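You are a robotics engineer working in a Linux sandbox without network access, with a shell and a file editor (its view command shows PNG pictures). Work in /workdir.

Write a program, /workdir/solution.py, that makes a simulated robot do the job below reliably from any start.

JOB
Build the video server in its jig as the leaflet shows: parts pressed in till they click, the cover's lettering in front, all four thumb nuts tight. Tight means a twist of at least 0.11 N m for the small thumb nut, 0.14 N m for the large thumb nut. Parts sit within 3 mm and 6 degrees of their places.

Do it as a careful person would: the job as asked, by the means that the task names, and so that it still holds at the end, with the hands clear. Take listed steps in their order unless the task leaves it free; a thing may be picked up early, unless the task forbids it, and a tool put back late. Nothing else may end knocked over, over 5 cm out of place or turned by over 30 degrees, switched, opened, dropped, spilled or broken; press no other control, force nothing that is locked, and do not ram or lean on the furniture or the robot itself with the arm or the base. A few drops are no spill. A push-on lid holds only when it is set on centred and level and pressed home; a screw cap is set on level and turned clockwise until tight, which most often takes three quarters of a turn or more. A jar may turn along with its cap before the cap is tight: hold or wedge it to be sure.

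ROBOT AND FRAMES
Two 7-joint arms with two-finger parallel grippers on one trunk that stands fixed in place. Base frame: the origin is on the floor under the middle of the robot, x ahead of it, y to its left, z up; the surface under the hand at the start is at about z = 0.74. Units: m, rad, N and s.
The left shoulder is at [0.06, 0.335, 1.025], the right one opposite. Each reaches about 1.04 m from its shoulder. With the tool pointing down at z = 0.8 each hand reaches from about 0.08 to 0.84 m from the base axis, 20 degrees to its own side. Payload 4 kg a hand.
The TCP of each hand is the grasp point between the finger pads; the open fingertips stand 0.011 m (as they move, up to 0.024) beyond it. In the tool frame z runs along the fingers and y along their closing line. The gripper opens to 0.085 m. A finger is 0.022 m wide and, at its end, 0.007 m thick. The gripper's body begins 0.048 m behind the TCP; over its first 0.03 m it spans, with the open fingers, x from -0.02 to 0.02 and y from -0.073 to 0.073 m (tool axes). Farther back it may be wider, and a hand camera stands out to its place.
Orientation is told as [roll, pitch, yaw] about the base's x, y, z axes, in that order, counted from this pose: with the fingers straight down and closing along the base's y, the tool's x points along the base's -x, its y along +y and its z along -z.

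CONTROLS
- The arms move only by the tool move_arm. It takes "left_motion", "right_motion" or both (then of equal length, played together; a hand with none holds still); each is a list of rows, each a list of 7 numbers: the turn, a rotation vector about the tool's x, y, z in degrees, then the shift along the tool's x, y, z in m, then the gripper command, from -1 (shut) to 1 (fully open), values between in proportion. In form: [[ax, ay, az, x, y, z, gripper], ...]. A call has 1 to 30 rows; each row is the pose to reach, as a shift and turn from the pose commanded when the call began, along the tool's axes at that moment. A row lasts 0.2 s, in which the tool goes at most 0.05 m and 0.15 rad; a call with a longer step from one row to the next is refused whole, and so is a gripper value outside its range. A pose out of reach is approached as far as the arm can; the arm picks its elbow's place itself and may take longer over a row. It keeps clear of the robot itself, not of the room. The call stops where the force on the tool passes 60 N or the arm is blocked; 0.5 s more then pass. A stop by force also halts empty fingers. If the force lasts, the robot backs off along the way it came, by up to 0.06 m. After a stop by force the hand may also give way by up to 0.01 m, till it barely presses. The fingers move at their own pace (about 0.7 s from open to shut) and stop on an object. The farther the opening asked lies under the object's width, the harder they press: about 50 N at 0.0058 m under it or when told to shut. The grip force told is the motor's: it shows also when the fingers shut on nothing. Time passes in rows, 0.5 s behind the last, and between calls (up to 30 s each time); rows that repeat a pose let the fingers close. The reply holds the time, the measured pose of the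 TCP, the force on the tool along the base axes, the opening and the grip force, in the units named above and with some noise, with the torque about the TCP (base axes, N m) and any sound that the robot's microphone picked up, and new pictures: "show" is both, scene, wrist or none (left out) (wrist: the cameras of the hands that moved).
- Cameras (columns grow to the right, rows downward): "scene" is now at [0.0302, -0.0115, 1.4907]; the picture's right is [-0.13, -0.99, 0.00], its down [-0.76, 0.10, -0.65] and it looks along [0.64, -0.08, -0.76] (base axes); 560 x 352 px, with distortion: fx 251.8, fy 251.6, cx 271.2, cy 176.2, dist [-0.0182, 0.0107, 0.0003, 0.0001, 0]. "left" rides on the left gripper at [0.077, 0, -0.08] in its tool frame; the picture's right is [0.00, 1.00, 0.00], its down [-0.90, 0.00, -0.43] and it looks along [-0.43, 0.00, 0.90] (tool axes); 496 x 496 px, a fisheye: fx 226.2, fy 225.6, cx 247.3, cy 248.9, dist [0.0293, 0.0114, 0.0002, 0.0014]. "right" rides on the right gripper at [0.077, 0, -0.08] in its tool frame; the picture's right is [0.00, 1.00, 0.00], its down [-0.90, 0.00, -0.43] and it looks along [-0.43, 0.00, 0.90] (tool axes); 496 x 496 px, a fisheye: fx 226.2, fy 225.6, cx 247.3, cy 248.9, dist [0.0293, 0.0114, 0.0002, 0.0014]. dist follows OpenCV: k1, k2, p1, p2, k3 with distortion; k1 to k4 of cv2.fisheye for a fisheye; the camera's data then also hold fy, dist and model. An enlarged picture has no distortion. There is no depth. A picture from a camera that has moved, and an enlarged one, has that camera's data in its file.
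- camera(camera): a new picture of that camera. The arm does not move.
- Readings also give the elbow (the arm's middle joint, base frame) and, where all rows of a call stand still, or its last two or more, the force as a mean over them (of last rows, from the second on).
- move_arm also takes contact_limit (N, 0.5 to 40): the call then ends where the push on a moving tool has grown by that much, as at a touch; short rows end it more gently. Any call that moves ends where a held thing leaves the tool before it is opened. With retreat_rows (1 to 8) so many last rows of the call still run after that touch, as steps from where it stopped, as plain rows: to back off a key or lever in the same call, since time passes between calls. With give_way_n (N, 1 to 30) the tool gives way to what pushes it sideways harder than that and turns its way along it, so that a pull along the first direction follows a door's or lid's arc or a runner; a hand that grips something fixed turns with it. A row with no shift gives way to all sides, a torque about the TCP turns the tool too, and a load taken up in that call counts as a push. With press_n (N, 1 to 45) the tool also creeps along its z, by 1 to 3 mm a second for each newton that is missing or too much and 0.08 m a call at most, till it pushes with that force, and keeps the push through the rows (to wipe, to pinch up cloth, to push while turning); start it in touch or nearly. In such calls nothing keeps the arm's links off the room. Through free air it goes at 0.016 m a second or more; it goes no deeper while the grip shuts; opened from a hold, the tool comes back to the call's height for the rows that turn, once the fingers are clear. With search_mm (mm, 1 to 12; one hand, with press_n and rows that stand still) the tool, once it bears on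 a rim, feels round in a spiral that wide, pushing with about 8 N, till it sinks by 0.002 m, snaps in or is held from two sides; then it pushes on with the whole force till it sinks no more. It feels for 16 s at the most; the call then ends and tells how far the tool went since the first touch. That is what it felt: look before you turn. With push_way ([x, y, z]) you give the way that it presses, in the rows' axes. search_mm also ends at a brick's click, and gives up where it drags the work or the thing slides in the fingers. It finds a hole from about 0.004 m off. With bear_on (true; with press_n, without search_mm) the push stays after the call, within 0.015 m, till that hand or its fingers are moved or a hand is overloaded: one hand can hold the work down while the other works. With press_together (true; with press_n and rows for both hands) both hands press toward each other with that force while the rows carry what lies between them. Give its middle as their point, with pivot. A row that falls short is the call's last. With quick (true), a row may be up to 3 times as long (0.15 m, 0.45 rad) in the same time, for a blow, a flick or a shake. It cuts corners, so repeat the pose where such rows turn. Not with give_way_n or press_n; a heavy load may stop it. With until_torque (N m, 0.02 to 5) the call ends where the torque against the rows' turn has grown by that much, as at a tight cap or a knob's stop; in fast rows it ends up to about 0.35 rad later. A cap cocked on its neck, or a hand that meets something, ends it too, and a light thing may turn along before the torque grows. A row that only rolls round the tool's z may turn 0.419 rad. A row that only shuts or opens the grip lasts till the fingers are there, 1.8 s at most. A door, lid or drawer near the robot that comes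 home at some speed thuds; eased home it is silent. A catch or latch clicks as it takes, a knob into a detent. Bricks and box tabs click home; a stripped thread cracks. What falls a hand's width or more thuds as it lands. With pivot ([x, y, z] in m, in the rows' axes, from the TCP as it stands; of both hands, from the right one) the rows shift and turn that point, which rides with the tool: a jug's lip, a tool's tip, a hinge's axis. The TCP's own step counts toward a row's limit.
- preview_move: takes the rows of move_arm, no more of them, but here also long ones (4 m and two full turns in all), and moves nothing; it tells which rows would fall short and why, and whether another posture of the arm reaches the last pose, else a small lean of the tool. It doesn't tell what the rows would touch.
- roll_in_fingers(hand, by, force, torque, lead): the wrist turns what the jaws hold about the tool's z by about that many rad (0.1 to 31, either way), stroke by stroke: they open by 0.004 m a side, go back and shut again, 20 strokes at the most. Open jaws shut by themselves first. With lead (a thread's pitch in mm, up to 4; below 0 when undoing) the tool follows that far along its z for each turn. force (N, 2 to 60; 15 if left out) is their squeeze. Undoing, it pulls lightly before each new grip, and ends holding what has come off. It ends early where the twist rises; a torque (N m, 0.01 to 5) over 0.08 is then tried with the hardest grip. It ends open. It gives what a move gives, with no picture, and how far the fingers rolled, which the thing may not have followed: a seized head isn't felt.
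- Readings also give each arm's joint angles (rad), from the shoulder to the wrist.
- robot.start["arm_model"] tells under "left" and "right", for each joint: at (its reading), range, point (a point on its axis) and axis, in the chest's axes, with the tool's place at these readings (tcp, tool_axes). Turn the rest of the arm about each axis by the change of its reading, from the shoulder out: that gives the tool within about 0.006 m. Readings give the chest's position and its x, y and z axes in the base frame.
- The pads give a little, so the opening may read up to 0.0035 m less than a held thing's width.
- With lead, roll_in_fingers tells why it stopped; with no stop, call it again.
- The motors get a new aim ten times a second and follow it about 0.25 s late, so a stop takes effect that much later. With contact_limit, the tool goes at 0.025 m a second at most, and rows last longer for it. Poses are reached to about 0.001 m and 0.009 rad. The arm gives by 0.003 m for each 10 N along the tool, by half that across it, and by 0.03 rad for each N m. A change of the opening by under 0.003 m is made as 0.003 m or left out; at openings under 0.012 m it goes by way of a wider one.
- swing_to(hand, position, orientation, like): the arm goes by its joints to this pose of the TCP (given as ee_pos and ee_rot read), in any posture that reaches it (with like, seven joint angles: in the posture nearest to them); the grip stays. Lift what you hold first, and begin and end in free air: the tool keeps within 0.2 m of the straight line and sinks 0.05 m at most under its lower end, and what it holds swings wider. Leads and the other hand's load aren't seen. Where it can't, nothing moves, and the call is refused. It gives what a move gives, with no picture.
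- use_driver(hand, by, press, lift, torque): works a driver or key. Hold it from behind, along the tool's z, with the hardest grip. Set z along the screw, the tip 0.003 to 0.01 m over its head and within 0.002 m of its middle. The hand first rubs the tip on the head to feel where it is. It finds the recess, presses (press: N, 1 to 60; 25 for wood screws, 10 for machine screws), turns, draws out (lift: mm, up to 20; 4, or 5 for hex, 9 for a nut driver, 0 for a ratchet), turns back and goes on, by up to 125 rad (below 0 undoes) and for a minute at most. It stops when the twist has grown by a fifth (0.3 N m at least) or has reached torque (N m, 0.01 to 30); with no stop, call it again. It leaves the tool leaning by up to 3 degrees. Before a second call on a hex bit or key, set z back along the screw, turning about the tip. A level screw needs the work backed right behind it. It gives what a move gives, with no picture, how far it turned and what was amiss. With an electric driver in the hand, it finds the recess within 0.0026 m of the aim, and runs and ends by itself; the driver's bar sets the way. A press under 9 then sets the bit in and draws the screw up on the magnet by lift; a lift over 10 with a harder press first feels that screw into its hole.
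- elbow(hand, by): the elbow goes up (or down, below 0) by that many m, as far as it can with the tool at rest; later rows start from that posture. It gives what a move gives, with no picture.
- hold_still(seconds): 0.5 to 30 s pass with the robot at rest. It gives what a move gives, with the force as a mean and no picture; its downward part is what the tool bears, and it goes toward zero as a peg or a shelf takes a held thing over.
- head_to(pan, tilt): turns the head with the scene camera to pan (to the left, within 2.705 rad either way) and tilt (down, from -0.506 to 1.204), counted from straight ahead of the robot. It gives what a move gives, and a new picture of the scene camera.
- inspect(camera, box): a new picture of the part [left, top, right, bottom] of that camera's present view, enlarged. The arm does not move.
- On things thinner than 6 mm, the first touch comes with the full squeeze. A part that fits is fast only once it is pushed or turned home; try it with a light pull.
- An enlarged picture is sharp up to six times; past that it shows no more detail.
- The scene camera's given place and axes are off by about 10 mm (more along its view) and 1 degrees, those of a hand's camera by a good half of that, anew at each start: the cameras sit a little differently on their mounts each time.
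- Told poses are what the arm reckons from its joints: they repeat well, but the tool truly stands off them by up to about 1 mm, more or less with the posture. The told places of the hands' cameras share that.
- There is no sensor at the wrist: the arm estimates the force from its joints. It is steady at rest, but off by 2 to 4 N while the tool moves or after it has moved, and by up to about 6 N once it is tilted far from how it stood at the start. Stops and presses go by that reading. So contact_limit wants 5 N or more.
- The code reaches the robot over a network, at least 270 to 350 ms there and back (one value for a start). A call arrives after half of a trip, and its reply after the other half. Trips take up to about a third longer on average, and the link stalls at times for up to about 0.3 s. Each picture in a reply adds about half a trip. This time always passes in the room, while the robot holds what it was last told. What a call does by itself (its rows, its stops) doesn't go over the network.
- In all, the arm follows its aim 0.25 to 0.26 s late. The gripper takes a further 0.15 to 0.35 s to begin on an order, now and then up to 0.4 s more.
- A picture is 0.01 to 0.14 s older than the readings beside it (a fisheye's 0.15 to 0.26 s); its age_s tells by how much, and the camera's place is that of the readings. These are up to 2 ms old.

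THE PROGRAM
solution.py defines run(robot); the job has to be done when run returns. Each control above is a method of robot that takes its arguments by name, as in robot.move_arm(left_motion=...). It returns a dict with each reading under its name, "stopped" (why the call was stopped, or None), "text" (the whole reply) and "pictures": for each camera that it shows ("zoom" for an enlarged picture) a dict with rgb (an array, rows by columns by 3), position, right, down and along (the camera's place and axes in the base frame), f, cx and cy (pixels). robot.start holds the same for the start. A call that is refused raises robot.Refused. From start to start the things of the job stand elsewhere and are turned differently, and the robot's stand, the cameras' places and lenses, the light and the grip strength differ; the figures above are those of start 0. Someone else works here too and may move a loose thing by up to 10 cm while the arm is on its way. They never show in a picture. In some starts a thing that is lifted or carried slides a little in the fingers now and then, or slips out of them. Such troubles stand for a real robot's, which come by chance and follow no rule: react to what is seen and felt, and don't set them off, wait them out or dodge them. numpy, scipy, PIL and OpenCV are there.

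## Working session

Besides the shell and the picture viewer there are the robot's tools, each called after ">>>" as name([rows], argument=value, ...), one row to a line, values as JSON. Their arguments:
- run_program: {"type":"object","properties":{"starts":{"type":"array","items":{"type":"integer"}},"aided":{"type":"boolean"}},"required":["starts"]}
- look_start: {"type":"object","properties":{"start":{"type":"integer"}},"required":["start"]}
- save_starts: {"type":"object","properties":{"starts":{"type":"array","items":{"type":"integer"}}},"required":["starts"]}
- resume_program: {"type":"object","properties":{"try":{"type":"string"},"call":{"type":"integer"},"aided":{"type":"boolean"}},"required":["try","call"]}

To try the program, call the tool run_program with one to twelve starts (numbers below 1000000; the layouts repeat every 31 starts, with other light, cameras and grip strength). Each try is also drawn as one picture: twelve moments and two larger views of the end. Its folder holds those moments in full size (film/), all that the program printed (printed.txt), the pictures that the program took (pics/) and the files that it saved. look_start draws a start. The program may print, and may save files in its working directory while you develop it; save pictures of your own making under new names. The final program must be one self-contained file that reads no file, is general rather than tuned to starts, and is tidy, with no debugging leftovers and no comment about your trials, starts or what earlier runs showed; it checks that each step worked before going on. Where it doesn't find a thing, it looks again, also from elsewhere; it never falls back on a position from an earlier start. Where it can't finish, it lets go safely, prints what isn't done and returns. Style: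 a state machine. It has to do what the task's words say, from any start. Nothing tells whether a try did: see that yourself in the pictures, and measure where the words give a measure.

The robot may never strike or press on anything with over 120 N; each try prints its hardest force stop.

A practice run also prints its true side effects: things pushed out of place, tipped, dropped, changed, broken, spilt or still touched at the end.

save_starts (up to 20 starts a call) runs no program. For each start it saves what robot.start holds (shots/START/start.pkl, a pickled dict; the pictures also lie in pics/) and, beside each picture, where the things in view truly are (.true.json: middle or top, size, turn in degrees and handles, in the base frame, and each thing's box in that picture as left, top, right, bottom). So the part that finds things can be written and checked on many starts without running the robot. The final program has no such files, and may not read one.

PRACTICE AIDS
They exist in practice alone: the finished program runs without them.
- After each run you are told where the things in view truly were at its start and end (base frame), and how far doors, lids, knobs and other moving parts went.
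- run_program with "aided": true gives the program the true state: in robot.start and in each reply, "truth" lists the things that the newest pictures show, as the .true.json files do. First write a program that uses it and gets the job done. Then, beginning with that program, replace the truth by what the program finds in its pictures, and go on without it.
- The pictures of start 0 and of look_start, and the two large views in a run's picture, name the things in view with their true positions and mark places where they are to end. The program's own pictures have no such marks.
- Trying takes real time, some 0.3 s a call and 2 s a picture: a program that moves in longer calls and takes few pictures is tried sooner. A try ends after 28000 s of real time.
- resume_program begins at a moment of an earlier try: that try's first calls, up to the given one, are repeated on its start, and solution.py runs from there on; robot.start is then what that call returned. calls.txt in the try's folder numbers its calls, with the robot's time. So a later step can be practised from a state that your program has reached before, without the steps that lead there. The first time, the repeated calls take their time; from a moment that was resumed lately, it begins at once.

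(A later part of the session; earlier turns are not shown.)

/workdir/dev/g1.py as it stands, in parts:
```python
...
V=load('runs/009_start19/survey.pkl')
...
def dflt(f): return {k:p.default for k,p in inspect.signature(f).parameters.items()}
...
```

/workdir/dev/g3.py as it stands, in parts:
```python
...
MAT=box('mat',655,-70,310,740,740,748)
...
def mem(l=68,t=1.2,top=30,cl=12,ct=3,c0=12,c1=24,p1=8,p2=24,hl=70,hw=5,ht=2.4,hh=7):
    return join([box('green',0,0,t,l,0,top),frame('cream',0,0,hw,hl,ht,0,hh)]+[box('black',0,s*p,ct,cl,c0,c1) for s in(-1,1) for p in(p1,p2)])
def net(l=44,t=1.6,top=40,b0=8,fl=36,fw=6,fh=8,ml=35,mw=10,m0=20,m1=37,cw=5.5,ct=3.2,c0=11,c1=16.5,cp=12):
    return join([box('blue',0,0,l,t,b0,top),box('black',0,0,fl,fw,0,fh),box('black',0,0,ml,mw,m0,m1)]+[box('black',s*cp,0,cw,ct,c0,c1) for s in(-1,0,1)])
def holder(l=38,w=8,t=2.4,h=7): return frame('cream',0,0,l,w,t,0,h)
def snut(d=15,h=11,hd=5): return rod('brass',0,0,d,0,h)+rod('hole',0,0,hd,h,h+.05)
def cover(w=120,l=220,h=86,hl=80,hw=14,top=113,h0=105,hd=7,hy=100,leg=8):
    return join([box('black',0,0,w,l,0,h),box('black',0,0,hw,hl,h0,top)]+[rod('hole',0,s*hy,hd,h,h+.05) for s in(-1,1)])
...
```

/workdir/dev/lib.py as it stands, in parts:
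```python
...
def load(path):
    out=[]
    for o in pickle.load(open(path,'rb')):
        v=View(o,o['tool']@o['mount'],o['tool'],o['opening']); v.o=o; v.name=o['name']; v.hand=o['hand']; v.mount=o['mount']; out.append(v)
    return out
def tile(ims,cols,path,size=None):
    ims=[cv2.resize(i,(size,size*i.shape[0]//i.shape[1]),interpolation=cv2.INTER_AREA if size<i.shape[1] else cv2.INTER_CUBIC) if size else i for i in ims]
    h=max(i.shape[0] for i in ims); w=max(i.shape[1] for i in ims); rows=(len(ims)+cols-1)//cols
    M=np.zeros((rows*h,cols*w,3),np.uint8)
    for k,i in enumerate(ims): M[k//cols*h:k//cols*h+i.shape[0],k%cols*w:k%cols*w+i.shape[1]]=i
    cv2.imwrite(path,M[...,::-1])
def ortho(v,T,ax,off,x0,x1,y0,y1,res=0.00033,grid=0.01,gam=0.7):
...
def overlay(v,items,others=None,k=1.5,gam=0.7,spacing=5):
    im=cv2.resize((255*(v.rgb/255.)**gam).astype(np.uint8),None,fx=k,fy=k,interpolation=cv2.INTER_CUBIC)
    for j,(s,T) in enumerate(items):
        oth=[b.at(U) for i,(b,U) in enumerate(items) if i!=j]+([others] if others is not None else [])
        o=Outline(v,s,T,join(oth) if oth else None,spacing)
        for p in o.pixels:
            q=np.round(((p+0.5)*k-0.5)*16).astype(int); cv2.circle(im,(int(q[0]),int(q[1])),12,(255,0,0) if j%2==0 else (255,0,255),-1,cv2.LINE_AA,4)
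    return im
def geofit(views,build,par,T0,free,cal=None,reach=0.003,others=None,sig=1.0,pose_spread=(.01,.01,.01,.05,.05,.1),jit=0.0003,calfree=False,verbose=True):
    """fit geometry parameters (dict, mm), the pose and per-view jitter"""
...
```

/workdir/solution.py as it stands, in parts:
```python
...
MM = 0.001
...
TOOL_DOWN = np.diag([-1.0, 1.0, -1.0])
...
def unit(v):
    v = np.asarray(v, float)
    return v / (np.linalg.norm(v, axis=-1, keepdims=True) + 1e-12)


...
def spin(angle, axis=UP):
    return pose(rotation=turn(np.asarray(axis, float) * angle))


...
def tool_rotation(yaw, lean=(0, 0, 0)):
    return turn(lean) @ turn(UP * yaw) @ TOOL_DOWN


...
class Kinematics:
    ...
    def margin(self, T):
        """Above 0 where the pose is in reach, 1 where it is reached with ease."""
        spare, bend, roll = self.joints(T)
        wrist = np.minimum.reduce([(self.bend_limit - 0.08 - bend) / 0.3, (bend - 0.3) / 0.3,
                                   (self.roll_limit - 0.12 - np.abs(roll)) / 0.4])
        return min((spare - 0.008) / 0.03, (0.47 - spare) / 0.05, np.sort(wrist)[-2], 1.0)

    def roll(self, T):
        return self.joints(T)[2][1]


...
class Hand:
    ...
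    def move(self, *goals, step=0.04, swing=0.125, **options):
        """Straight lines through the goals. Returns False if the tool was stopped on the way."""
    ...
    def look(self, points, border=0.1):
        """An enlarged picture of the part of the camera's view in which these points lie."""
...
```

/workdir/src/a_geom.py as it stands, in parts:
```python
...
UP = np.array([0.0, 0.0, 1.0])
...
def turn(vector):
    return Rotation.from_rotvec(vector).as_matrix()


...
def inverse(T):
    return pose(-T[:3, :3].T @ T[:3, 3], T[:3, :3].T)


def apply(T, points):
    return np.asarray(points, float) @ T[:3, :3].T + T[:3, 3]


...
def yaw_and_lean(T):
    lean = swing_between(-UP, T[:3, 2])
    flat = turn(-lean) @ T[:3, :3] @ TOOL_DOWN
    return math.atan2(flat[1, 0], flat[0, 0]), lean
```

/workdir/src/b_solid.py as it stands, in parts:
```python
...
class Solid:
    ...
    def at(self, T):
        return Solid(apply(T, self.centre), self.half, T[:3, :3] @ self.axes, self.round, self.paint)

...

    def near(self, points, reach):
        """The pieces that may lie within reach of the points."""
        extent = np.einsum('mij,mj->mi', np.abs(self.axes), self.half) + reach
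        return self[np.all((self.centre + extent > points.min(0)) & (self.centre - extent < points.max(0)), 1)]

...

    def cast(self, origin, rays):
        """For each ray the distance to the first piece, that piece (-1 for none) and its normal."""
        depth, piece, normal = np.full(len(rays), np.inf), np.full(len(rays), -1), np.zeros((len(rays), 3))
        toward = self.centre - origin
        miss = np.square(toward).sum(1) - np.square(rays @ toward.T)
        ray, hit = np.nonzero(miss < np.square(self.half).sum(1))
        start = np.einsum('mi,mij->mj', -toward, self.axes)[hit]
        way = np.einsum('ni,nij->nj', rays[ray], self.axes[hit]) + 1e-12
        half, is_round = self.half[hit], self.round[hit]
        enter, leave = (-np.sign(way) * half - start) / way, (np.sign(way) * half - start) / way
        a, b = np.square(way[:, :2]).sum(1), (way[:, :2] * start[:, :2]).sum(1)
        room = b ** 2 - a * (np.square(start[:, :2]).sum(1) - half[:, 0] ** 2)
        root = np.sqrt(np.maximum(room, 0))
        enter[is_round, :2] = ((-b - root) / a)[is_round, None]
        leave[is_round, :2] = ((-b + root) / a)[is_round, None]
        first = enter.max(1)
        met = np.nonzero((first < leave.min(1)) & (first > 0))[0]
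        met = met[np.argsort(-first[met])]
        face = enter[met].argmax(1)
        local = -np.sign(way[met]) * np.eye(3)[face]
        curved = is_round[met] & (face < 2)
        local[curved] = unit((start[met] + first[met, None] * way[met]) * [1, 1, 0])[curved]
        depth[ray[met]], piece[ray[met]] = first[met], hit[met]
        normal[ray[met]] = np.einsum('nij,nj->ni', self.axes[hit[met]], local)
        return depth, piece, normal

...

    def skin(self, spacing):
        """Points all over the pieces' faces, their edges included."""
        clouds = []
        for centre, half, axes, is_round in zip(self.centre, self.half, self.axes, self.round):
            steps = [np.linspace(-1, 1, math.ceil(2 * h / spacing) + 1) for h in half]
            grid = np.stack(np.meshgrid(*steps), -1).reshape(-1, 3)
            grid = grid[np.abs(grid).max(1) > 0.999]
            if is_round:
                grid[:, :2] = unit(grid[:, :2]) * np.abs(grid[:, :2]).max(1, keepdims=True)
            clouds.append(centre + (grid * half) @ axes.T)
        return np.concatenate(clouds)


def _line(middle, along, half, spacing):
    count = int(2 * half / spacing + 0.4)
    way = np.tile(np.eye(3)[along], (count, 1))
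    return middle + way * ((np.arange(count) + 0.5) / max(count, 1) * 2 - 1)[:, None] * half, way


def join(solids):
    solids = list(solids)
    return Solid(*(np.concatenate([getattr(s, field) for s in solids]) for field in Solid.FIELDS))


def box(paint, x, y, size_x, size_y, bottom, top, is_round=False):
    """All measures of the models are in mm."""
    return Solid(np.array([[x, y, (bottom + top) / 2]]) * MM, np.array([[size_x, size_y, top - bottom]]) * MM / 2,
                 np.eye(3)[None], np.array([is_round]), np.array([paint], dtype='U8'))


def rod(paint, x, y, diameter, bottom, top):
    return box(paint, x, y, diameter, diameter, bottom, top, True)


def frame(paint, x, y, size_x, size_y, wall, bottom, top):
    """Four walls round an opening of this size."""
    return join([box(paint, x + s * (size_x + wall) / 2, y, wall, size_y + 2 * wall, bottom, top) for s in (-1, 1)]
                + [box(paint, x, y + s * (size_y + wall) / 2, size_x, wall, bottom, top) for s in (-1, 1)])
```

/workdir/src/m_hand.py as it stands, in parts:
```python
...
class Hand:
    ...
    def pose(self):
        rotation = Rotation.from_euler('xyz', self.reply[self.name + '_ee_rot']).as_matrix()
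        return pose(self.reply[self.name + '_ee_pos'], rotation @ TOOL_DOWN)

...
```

View /workdir/v/a.png

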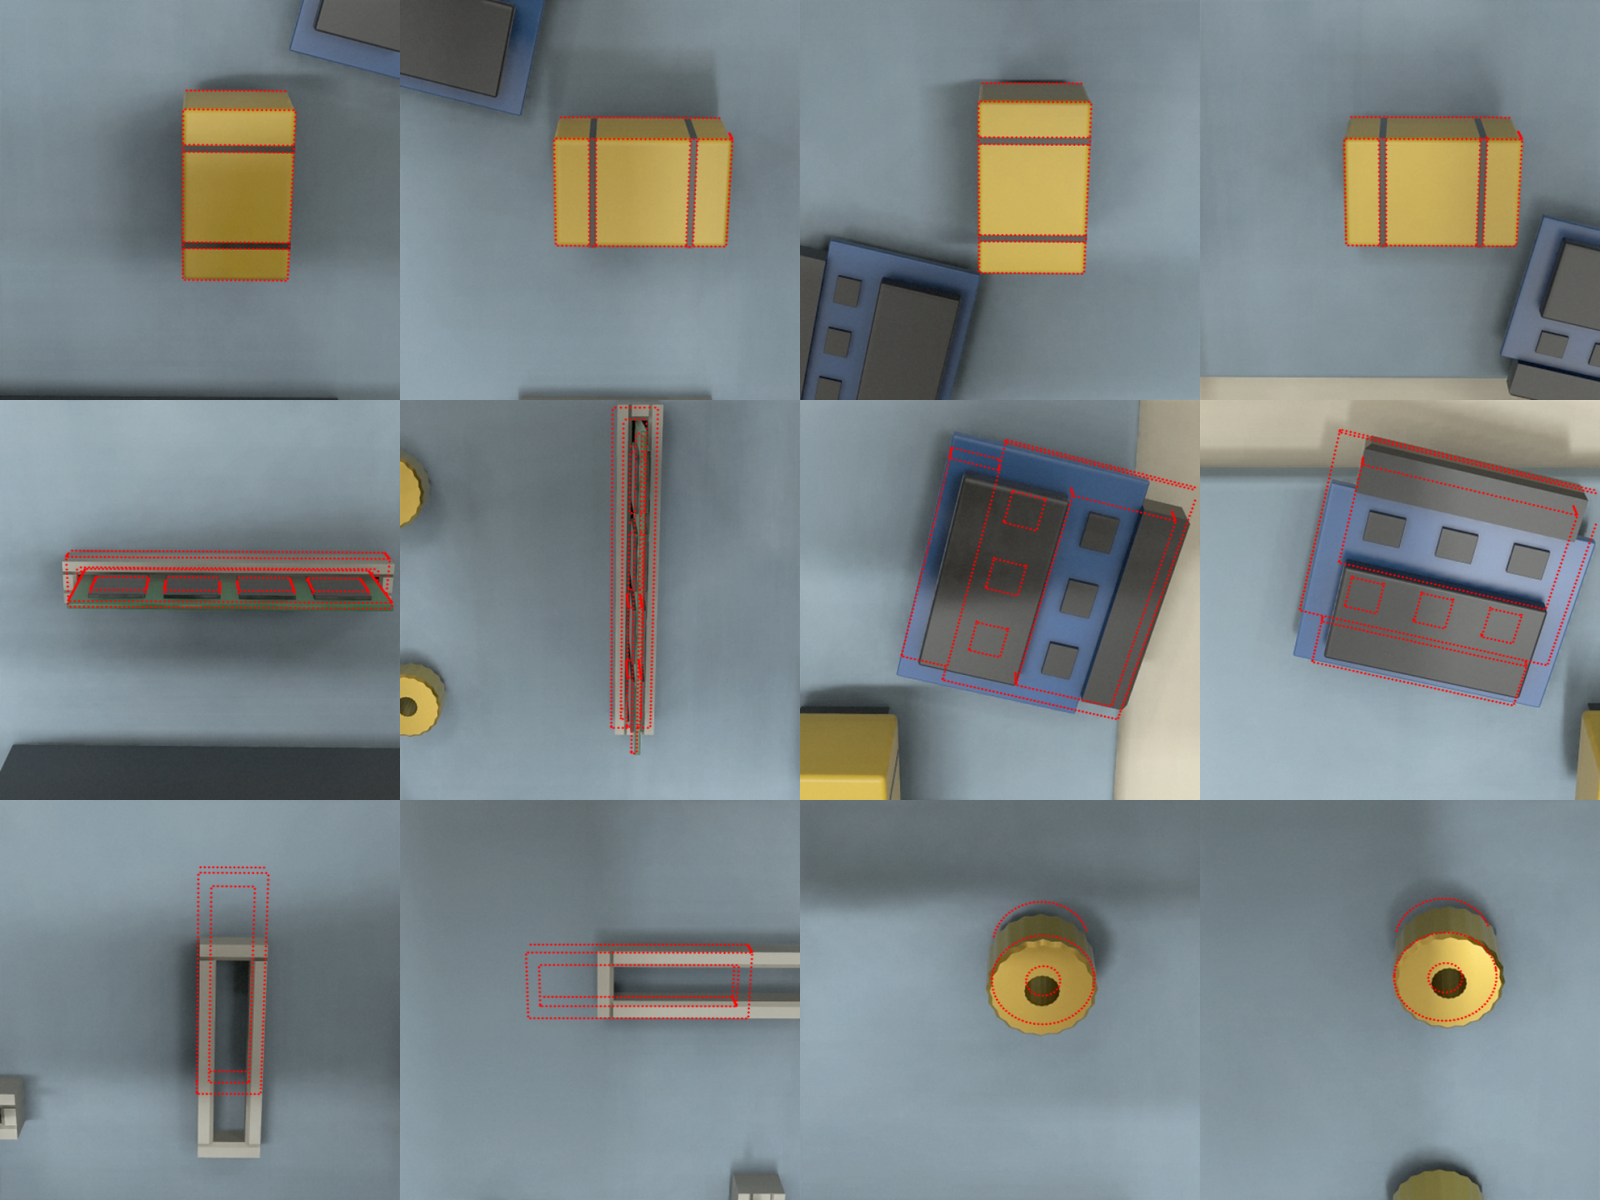

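```bash
cd /workdir; cat > dev/g4.py <<'E'
from g3 import *
D=np.load('dev/D19l.npy')
K=dict(sig=1.5,pose_spread=(.01,.01,.0003,.003,.003,.1),others=MAT)
N=pose([0.587,0.285,0.753],turn(UP*np.radians(256))@turn([0,np.pi/2,0])@turn(UP*np.pi/2))@pose([0,0,-.02])
pn=dflt(net); pn,TN,_,x=geofit(V[40:44],net,pn,N,[],D,reach=0.004,**K)
pn,TN,D2,x=geofit(V[40:44],net,pn,TN,[k for k in pn if k not in('top','mw')],D,reach=0.002,calfree=False,**K)
pm=dflt(mem); pm.update(hw=4); pm,TM,_,x=geofit(V[36:40],mem,pm,pose([0.6355,0.1105,0.748]),[k for k in pm if k not in('top','l')],D,reach=0.002,sig=1,pose_spread=(.01,.01,.0003,.02,.02,.1),others=MAT)
ph=dflt(holder); ph,TH,_,x=geofit(V[44:46],holder,ph,pose([0.623,0.19,0.748]),list(ph),D,reach=0.003,**K)
ps=dflt(snut); ps,TS,_,x=geofit(V[34:36],snut,ps,pose([0.581,0.13,0.748]),list(ps),D,reach=0.002,**K)
pc=dflt(cover); pc,TC,_,x=geofit(V[50:54],cover,pc,pose([0.74,0.165,0.748]),[k for k in pc if k not in('hy',)],D,reach=0.004,**K)
ims=[overlay(V[i],[(net(**pn),TN)],k=1) for i in (40,41)]+[overlay(V[i],[(mem(**pm),TM)],k=1) for i in (36,39)]+[overlay(V[44],[(holder(**ph),TH)],k=1),overlay(V[34],[(snut(**ps),TS)],k=1)]+[overlay(V[i],[(cover(**pc),TC)],k=1,gam=0.5) for i in (50,51,52)]
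tile(ims,3,'v/a.png')
E
python3 dev/g4.py
```

```text
score 0.74 pos [0.5923 0.3044 0.7536] rot [ 89.3043 -10.6429 -10.7048] jit 0.44
{}
score 0.821 pos [0.5923 0.3044 0.7541] rot [ 89.0519 -10.765  -10.7002] jit 0.4
{'l': 43.93, 't': 1.82, 'b0': 8.08, 'fl': 36.25, 'fw': 5.62, 'fh': 8.01, 'ml': 33.73, 'm0': 20.22, 'm1': 36.9, 'cw': 6.15, 'ct': 3.95, 'c0': 10.88, 'c1': 16.06, 'cp': 12.05}
score 0.735 pos [0.6357 0.1101 0.7492] rot [-0.0841 -0.1379 -0.1203] jit 0.52
{'t': 1.1, 'cl': 11.98, 'ct': 3.28, 'c0': 8.7, 'c1': 26.41, 'p1': 7.88, 'p2': 24.01, 'hl': 70.94, 'hw': 5.08, 'ht': 2.29, 'hh': 9.74}
score 0.8 pos [0.6237 0.1902 0.748 ] rot [-0.1583 -0.0866 -0.1209] jit 0.2
{'l': 37.32, 'w': 6.56, 't': 3.14, 'h': 6.88}
score 0.792 pos [0.5814 0.1292 0.7488] rot [0.1049 0.1    0.0583] jit 0.8
{'d': 16.3, 'h': 8.24, 'hd': 5.11}
score 0.77 pos [0.7405 0.1654 0.748 ] rot [-0.0824  0.1132 -0.1215] jit 0.91
{'w': 120.23, 'l': 220.39, 'h': 86.35, 'hl': 81.38, 'hw': 14.73, 'top': 110.65, 'h0': 106.67, 'hd': 6.63, 'leg': 8.0}
```

View /workdir/v/a.png

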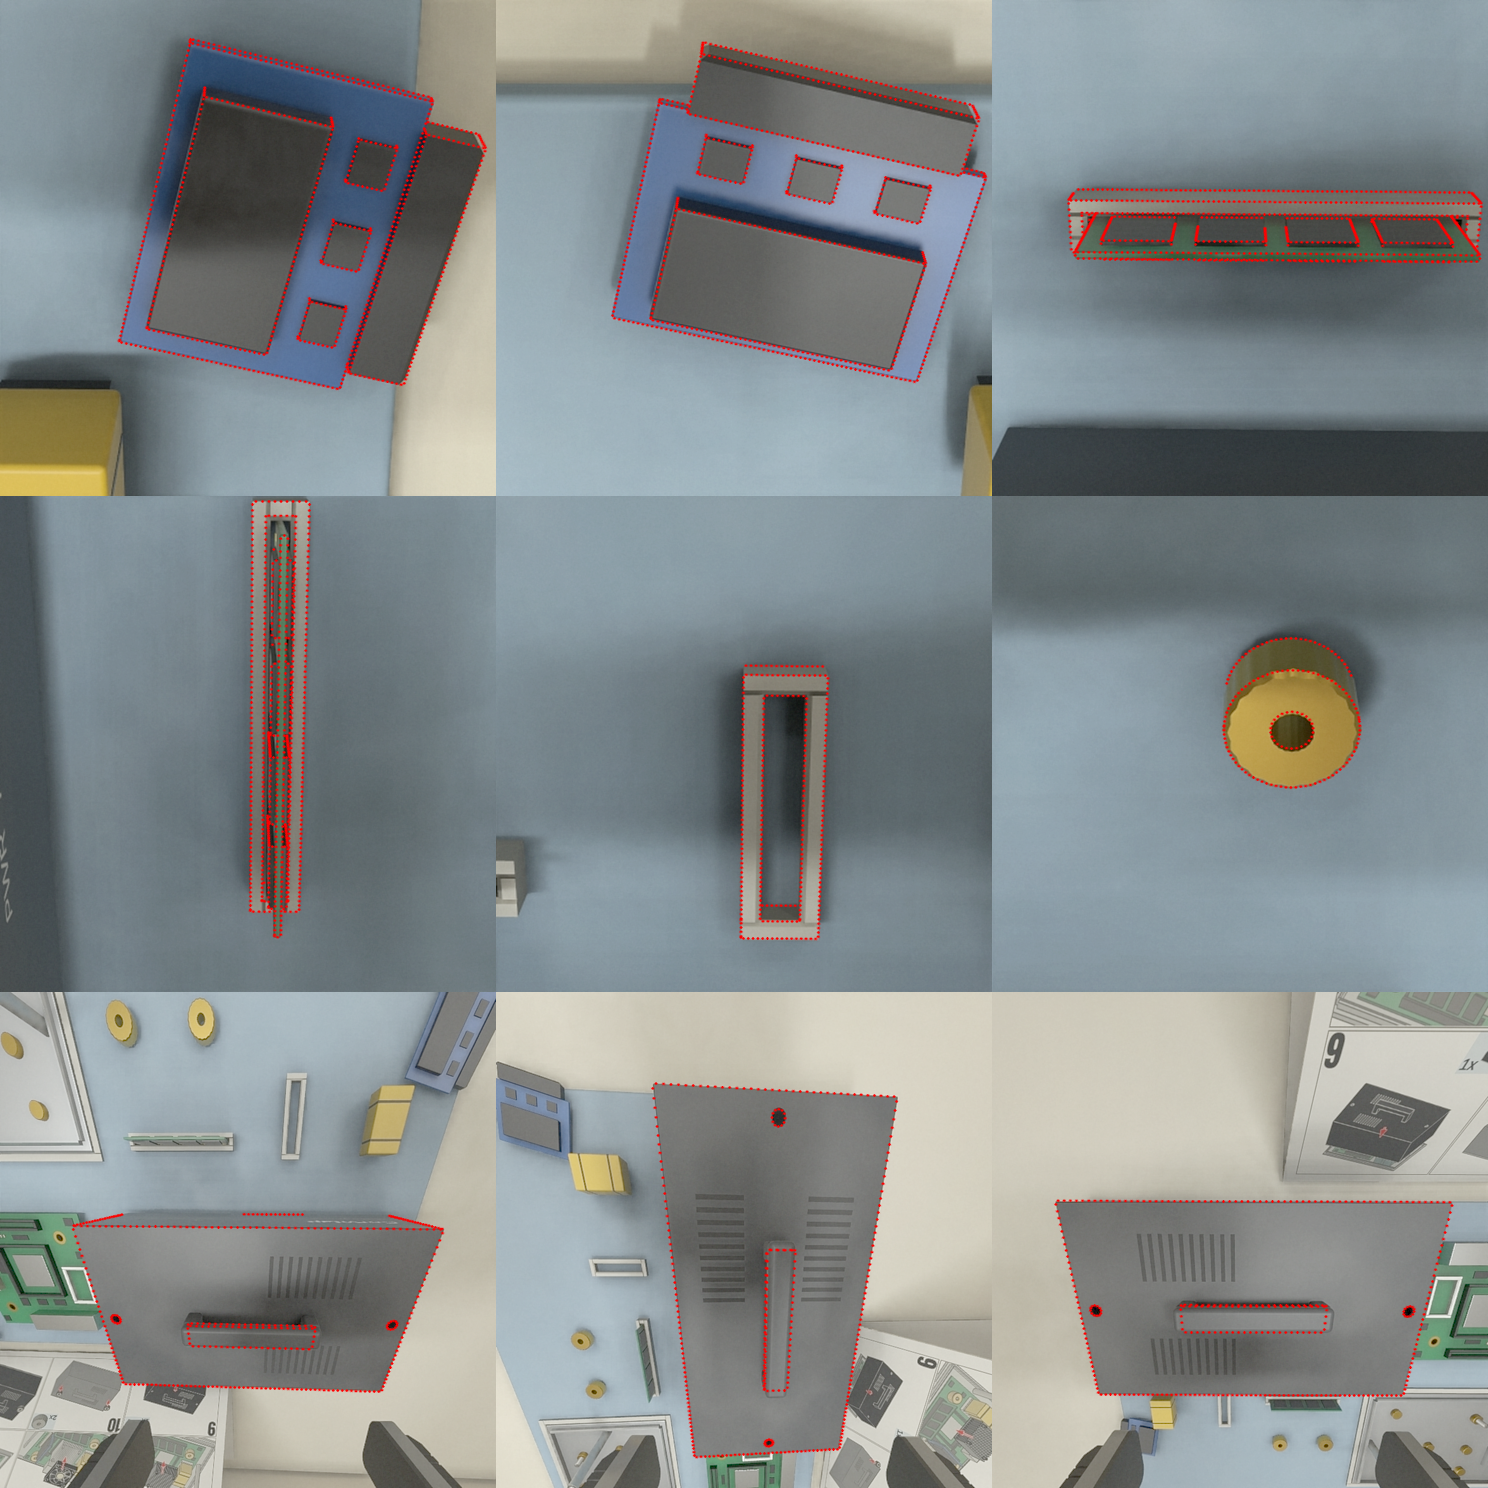

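```bash
cd /workdir; cat > dev/g5.py <<'E'
from g1 import *
D=np.load('dev/D19r2.npy')
ims=[]
for i in range(54,66):
    v=V[i]; print(i,v.name,v.o['other_opening'],np.round(yaw_and_lean(v.o['other'])[0],2))
for i in (58,64,63):
    v=V[i]; v.pose=v.tool@v.mount@D; T=v.o['other']
    eye=apply(inverse(T),v.pose[:3,3]); print(eye)
    if abs(eye[0])>abs(eye[1]): ims.append(ortho(v,T,(1,2),np.sign(eye[0])*0.008,-0.075,0.075,-0.11,0.03,res=0.00022,gam=0.4))
    else: ims.append(ortho(v,T,(0,2),np.sign(eye[1])*(v.o['other_opening']/2+0.01),-0.075,0.075,-0.11,0.03,res=0.00022,gam=0.4))
tile(ims[:2],2,'v/a.png')
E
python3 dev/g5.py
```

```text
54 grip 0.0852 -1.57
55 own 0.0852 1.57
56 grip 0.0453 -1.57
57 own 0.0852 1.57
58 grip 0.0153 -1.57
59 own 0.0852 1.57
60 grip 0.0 -1.57
61 own 0.0852 1.57
62 grip 0.0849 -3.14
63 grip 0.0447 -3.14
64 grip 0.0147 -3.14
65 grip 0.0 -3.14
[-0.3133 -0.0001 -0.0214]
[-0.0032  0.3115 -0.023 ]
[-0.0032  0.3115 -0.023 ]
```

View /workdir/v/a.png

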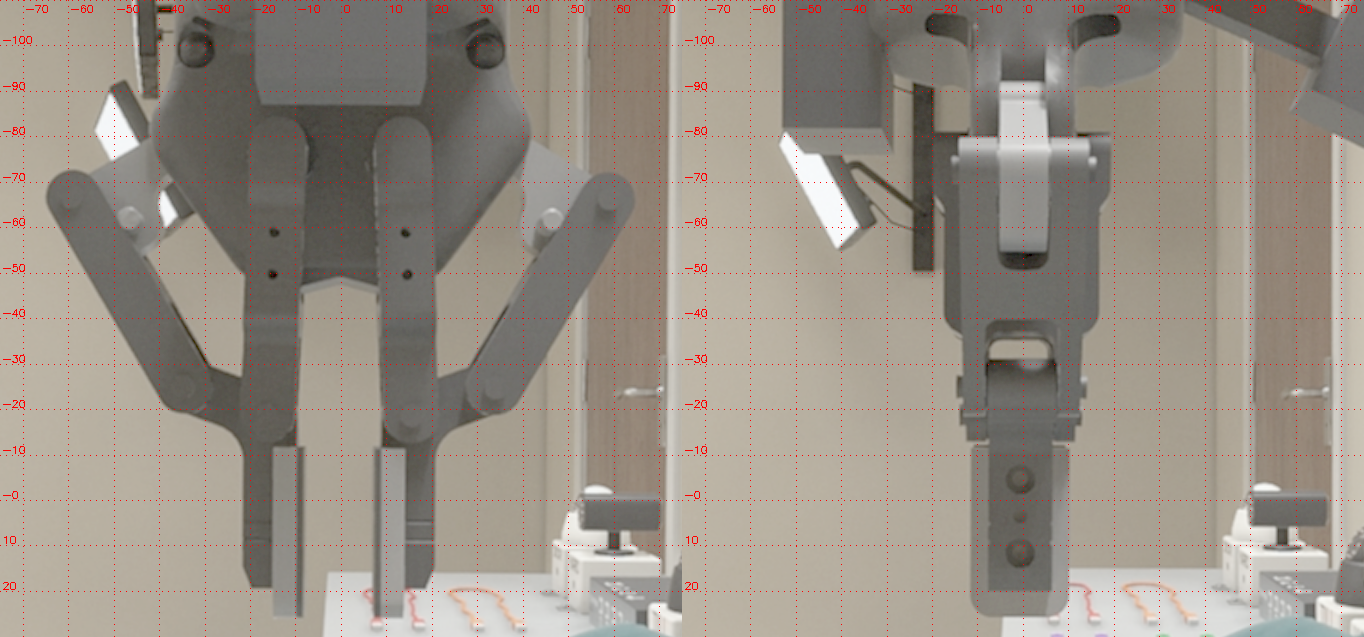

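```bash
cd /workdir; python3 - <<'E'
import re
s=open('src/b_solid.py').read()
a=s.index('    def near(self'); b=s.index('    def cast(self')
s=s[:a]+'''    def extent(self, normals):
        """How far each piece reaches from its centre along each of its own row of normals."""
        reach = np.abs(normals @ self.axes) * self.half[:, None]
        flat = np.where(self.round[:, None], np.hypot(reach[..., 0], reach[..., 1]), reach[..., 0] + reach[..., 1])
        return flat + reach[..., 2]

    def clearance(self, other, enough=0.03):
        """The least distance to the other solid, by separating axes; below 0 where they overlap."""
        mine, theirs = (np.einsum('mij,mj->mi', np.abs(s.axes), s.half) for s in (self, other))
        close = np.abs(self.centre[:, None] - other.centre) < mine[:, None] + theirs + enough
        first, second = np.nonzero(close.all(2))
        if not len(first):
            return enough
        a, b = self[first], other[second]
        apart = (b.centre - a.centre)[:, None]
        axes_a, axes_b = a.axes.transpose(0, 2, 1), b.axes.transpose(0, 2, 1)
        crossed = np.cross(axes_a[:, :, None], axes_b[:, None]).reshape(-1, 9, 3)
        normals = unit(np.concatenate([axes_a, axes_b, crossed, apart, apart * [1, 1, 0]], 1) + 1e-7)
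        spaces = np.abs((normals * apart).sum(2)) - a.extent(normals) - b.extent(normals)
        return min(enough, spaces.max(1).min())

'''+s[b:]
a=s.index('    def skin(self'); b=s.index('def _line(')
s=s[:a].rstrip()+'\n\n\n'+s[b:]
open('src/b_solid.py','w').write(s)
E
cat > src/d_parts.py <<'E'


# ---------------------------------------------------------------- the kit and the gripper

def spot(x, y, z):
    return pose(np.array([x, y, z]) * MM)


def both(make):
    return make(1) + make(-1)


class Kind:
    """A kind of part, modelled as it stands in the server, with the origin under its middle.

    turns: in how many ways round it fits. grips: boxes with the axis along which the jaws may close on them.
    rests: the part's own directions that may point up when it lies loose.
    """

    def __init__(self, name, solid, turns=1, grips=(), rests=((0, 0, 1),)):
        self.name, self.solid, self.turns, self.grips = name, solid, turns, grips
        self.rests = np.array(rests, float)
        corners = solid.corners()
        self.middle = (corners.min(0) + corners.max(0)) / 2
        self.size = np.ptp(corners, axis=0)
        self.radius = np.linalg.norm(self.size) / 2


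def grip(axis, *measures):
    return axis, box('plain', *measures)


ON_X, ON_Y, UPRIGHT, UPSIDE_DOWN = (1, 0, 0), (0, 1, 0), (0, 0, 1), (0, 0, -1)
STUDS = ((-32, 70), (32, -6))
POSTS = ((0, 100), (0, -100))
STANDOFFS = ((-42, 25), (-38, -10), (-8, -8), (-4, 35), (8, 76), (38, 80)) + STUDS
CHIPS = ((-44, 48, 6, 8), (-18, 48, 6, 6), (-32, 0, 4, 14), (-8, -31, 14, 6), (26, -24, 8, 8), (26, -6, 6, 10),
         (26, 12, 6, 12), (44, -52, 6, 6))
CORNERS = ((16, 16), (16, -16), (-16, 16), (-16, -16))

CHASSIS = Kind('chassis', join(
    [box('plain', 0, 0, 120, 220, 0, 2.4), frame('steel', 0, 0, 108.6, 208.4, 2.4, 2.4, 8.4),
     frame('cream', 0, 0, 123, 223, 4.35, 0, 2.2), box('plain', 0, -35, 60, 2, 2.4, 8),
     box('plain', 0, -91, 60, 2, 2.4, 8)]
    + [rod('brass', x, y, 9.5, 2.4, 9.4) for x, y in STANDOFFS] + [rod('steel', x, y, 5, 9.4, 20.5) for x, y in STUDS]
    + [rod('steel', x, y, 7.25, 2.4, 85.6) + rod('steel', x, y, 5, 85.6, 96) for x, y in POSTS]))

BOARD = Kind('main board', join(
    [box('green', 0, 0, 100, 114, 0, 1.6), frame('black', -42, -14, 3.4, 68.7, 2.5, 1.6, 8.1),
     frame('cream', -8, -43, 36.7, 6.6, 2.5, 1.6, 8.2), frame('white', 8, 41, 29, 17, 2.5, 1.6, 6.5),
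     frame('black', -4, 0, 41, 41, 2.5, 1.6, 8), box('steel', -4, 0, 27.7, 27.7, 1.6, 3.5),
     box('steel', 42, 18, 15.6, 63.7, 1.6, 15.7)]
    + [rod('brass', x, y - 35, 10, 1.6, 1.65) + rod('hole', x, y - 35, 5.5, 1.6, 1.7) for x, y in STUDS]
    + [box('black', *chip, 1.6, 2.4) for chip in CHIPS]),
    grips=[grip(axis, 42, 18, 16, 64, 1.6, 15.6) for axis in (0, 1)]
    + [grip(axis, -4, 0, 46, 46, 1.6, 8) for axis in (0, 1)])

SMALL_NUT = Kind('small thumb nut', join([rod('brass', 0, 0, 16, 3, 11), rod('brass', 0, 0, 10, 0, 3),
                                          rod('hole', 0, 0, 5, -0.05, 11.05)]),
                 turns=12, grips=[grip(1, 0, 0, 6, 15, 3, 11)], rests=[UPRIGHT, UPSIDE_DOWN, ON_X])

LARGE_NUT = Kind('large thumb nut', join([rod('steel', 0, 0, 18.9, 3, 12), rod('steel', 0, 0, 11, 0, 3),
                                          rod('hole', 0, 0, 5, -0.05, 12.05)]),
                 turns=12, grips=[grip(1, 0, 0, 6, 18, 3, 12)], rests=[UPRIGHT, UPSIDE_DOWN, ON_X])

POWER = Kind('power block', join([box('yellow', 0, 0, 32, 20, 6, 26), box('black', 0, 0, 28, 16, 0, 6),
                                  both(lambda s: box('black', 9 * s, 0, 1.2, 20.1, 6, 26.05))]),
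             turns=2, grips=[grip(axis, 0, 0, 32, 20, 6, 26) for axis in (0, 1)],
             rests=[UPRIGHT, ON_Y, ON_X, UPSIDE_DOWN])

CARD = Kind('network card', join([box('blue', 0, 0, 44, 1.7, 8, 40), box('black', 0, 0, 36, 5.8, 0, 8),
                                  box('black', 0, 0, 33.8, 10, 20.1, 36.9)]
                                 + [box('black', x, 0, 6, 3.8, 11, 16) for x in (-12, 0, 12)]),
            turns=2, grips=[grip(1, 0, 0, 34, 10, 20, 37), grip(0, 0, 0, 44, 1.7, 8, 40)], rests=[UPRIGHT, ON_Y])

MEMORY = Kind('memory module', join([box('green', 0, 0, 1.2, 68, 0, 30)]
                                    + [box('black', 0, y, 3.1, 12, 9, 26.5) for y in (-24, -8, 8, 24)]),
              turns=2, grips=[grip(0, 0, 0, 3, 60, 9, 27), grip(1, 0, 0, 1.2, 68, 0, 30)], rests=[UPRIGHT, ON_X])

SINK = Kind('heat sink', join([box('steel', 0, 0, 40, 40, 0, 19.8)]
                              + [box('hole', 0, y, 40.1, 1.6, 3.4, 19.85) for y in np.linspace(-17.7, 17.7, 11)]
                              + [rod('steel', x, y, 3.3, 19.8, 25) for x, y in CORNERS]),
            turns=2, grips=[grip(axis, 0, 0, 40, 40, 0, 20) for axis in (0, 1)], rests=[UPRIGHT, ON_X, ON_Y])

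FAN = Kind('cooling fan', join([box('black', 0, 0, 40, 40, 0, 10), rod('hole', 0, 0, 35, 10, 10.05),
                                rod('cream', 0, 0, 12, 10, 10.1)]
                               + [rod('hole', x, y, 4.5, -0.05, 10.05) for x, y in CORNERS]),
           turns=4, grips=[grip(1, 0, 0, 40, 40, 0, 10)], rests=[UPRIGHT, UPSIDE_DOWN, ON_X])

CAGE = Kind('disk cage', join([box('teal', 0, 0, 107, 51.7, 0, 4.7), box('teal', 0, 0, 107, 14.2, 4.7, 30),
                               both(lambda s: box('teal', 0, 24.35 * s, 107, 3, 4.7, 30)),
                               both(lambda s: box('teal', 51.9 * s, 0, 3.2, 51.7, 4.7, 30))]),
            turns=2, grips=[grip(1, 0, 0, 107, 52, 0, 30)], rests=[UPRIGHT, ON_Y])

DISK = Kind('small disk', box('steel', 0, 0, 100, 15, 0, 70) + box('black', 0, 0, 60, 15, 70, 70.1),
            turns=2, grips=[grip(1, 0, 0, 100, 15, 0, 70), grip(2, 0, 0, 100, 15, 0, 70)], rests=[UPRIGHT, ON_Y])

COVER = Kind('server cover', join(
    [box('black', 0, 0, 120, 220, 0, 86), box('black', 0, 0, 14.5, 82, 103, 112.5),
     both(lambda s: box('black', 0, 33 * s, 10, 8, 86, 103) + rod('hole', 0, 100 * s, 6.6, 86, 86.05))]),
    grips=[grip(0, 0, 0, 14, 80, 103, 113)])

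MAT = box('mat', 75, 0, 310, 740, -8, 0)
TABLE = box('table', 75, 0, 1200, 2000, -50, -8)


def link(start, end, thickness, width):
    """A bar of the gripper's linkage, between two points (y, z) of the tool's frame."""
    (y0, z0), (y1, z1) = start, end
    length = math.hypot(y1 - y0, z1 - z0)
    bar = box('hand', 0, 0, width, thickness, -0.4 * thickness, length + 0.4 * thickness)
    return bar.at(spot(0, y0, z0) @ spin(math.atan2(y0 - y1, z1 - z0), ON_X))


def tip_depth(opening):
    """How far the fingertips stand beyond the TCP."""
    return 11 * MM + 0.93 * (math.sqrt(57.15 ** 2 - (opening / MM / 2 - 4.7) ** 2) - 42.86) * MM


GRIPPER_BODY = join([box('hand', 0, 0, 40, 50, -62, -48), box('hand', 0, 0, 42, 84, -90, -62),
                     rod('hand', 0, 0, 78, -125, -88), box('hand', -43, 0, 26, 40, -125, -78),
                     box('hand', 85, 0, 40, 44, -125, -88), box('hand', 62, 0, 50, 92, -180, -122),
                     rod('hand', 0, 0, 96, -340, -125)])


def gripper(opening):
    """The hand in the tool's frame."""
    side, tip = opening / MM / 2, tip_depth(opening) / MM
    pivot, joint = (side + 8.5, tip - 43), (side + 25.5, tip - 49.5)
    crank = np.interp(side, [0, 22, 42.5], [57, 63, 63.5]), np.interp(side, [0, 22, 42.5], [-63, -74, -86])
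    finger = join([box('hand', 0, side + 3.5, 22, 7, tip - 37.5, tip),
                   box('hand', 0, side + 10, 14, 7, tip - 45, tip - 6.5), link(pivot, joint, 13, 27),
                   link((13.2, -77), pivot, 12.5, 37), link(joint, crank, 13, 27), link((31, -83), crank, 14, 12)])
    return join([finger, finger.at(spin(math.pi)), GRIPPER_BODY])
E
cat > dev/e3.py <<'E'
import pickle
SIGHT = np.array([-math.sin(0.27), 0, math.cos(0.27)])
def cube(c,r): return np.array(c)+np.array(r)*np.array([[1,0,0],[-1,0,0],[0,1,0],[0,-1,0],[0,0,1],[0,0,-1.]])
def vantage(A,point,distance,R):
    return pose(np.array(point)-R@(A.mount[:3,3]+distance*SIGHT),R)
def run(robot):
    R=Hand(robot,'right'); L=Hand(robot,'left')
    T={}
    for t in robot.start['truth']: T.setdefault(t['name'],t)
    c=np.array(T['server chassis']['centre'])*[1,1,0]+[0,0,0.748]
    out=[]; truth={}
    def rec(name,A,v):
        for t in A.reply.get('truth',[]): truth[(t['name'],tuple(t['centre']))]=t
        out.append(dict(name=name,hand=A.name,rgb=v.rgb,f=v.f,cx=v.centre[0],cy=v.centre[1],tool=v.tool,mount=A.told_mount,opening=v.opening,truth=list(truth.values()) or robot.start['truth']))
    for t in robot.start['truth']: truth[(t['name'],tuple(t['centre']))]=t
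    rec('wide',R,R.look(cube([0.65,0,0.75],[0.35,0.55,0]),0))
    park=lambda A: pose([0.36,0.36*A.kinematics.side,1.03],tool_rotation(A.kinematics.side*1.2))
    L.move(park(L))
    for A in (R,L):
        s=A.kinematics.side
        out_=unit((c-A.kinematics.shoulder)*[1,1,0]); b=math.atan2(out_[1],out_[0])
        for k,(yaw,lean) in enumerate([(0,0),(1.57,0),(3.14,0),(-1.57,0),(0,0.4),(1.57,0.4)]):
            Rt=tool_rotation(b+s*yaw+0.3*s,np.cross(out_,UP)*lean)
            P=vantage(A,c,0.25 if not lean else 0.29,Rt)
            m=A.kinematics.margin(P)
            ok=A.move(P)
            print(A.name,k,round(m,2),ok,P[:3,3].round(3),round(A.kinematics.roll(P),2))
            rec('cal',A,A.look(cube(c,[0.08,0.125,0.0]),0.02))
        for x,y in ((0.16,0.09),(0.16,0.29),(0,0.31),(0.01,0.17)):
            p=c+[x,y*s,0]; o=unit((p-A.kinematics.shoulder)*[1,1,0])
            P=vantage(A,p,0.31,tool_rotation(math.pi,np.array([0,-1,0])*0.27))
            ok=A.move(P); print(A.name,x,y,round(A.kinematics.margin(P),2),ok)
            rec('survey',A,A.look(cube(p,[0.13,0.13,0]),0.0))
        A.move(park(A))
    pickle.dump(out,open('survey.pkl','wb'))
E
cat src/*.py dev/e3.py > solution.py; python3 -c "
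exec(open('solution.py').read())
import time
g=gripper(0.02).at(pose([0,0.02,0.05],TOOL_DOWN)); w=CHASSIS.solid+BOARD.solid.at(spot(0,35,9.4))+MAT
t=time.time()
for i in range(100): c=g.clearance(w,0.01)
print(c,(time.time()-t)*10,'ms', tip_depth(0.085),tip_depth(0.015),tip_depth(0))"
```

```text
0.008339345729614724 0.12995004653930664 ms 0.011003286110460645 0.024225871647347557 0.024109660156301383
```

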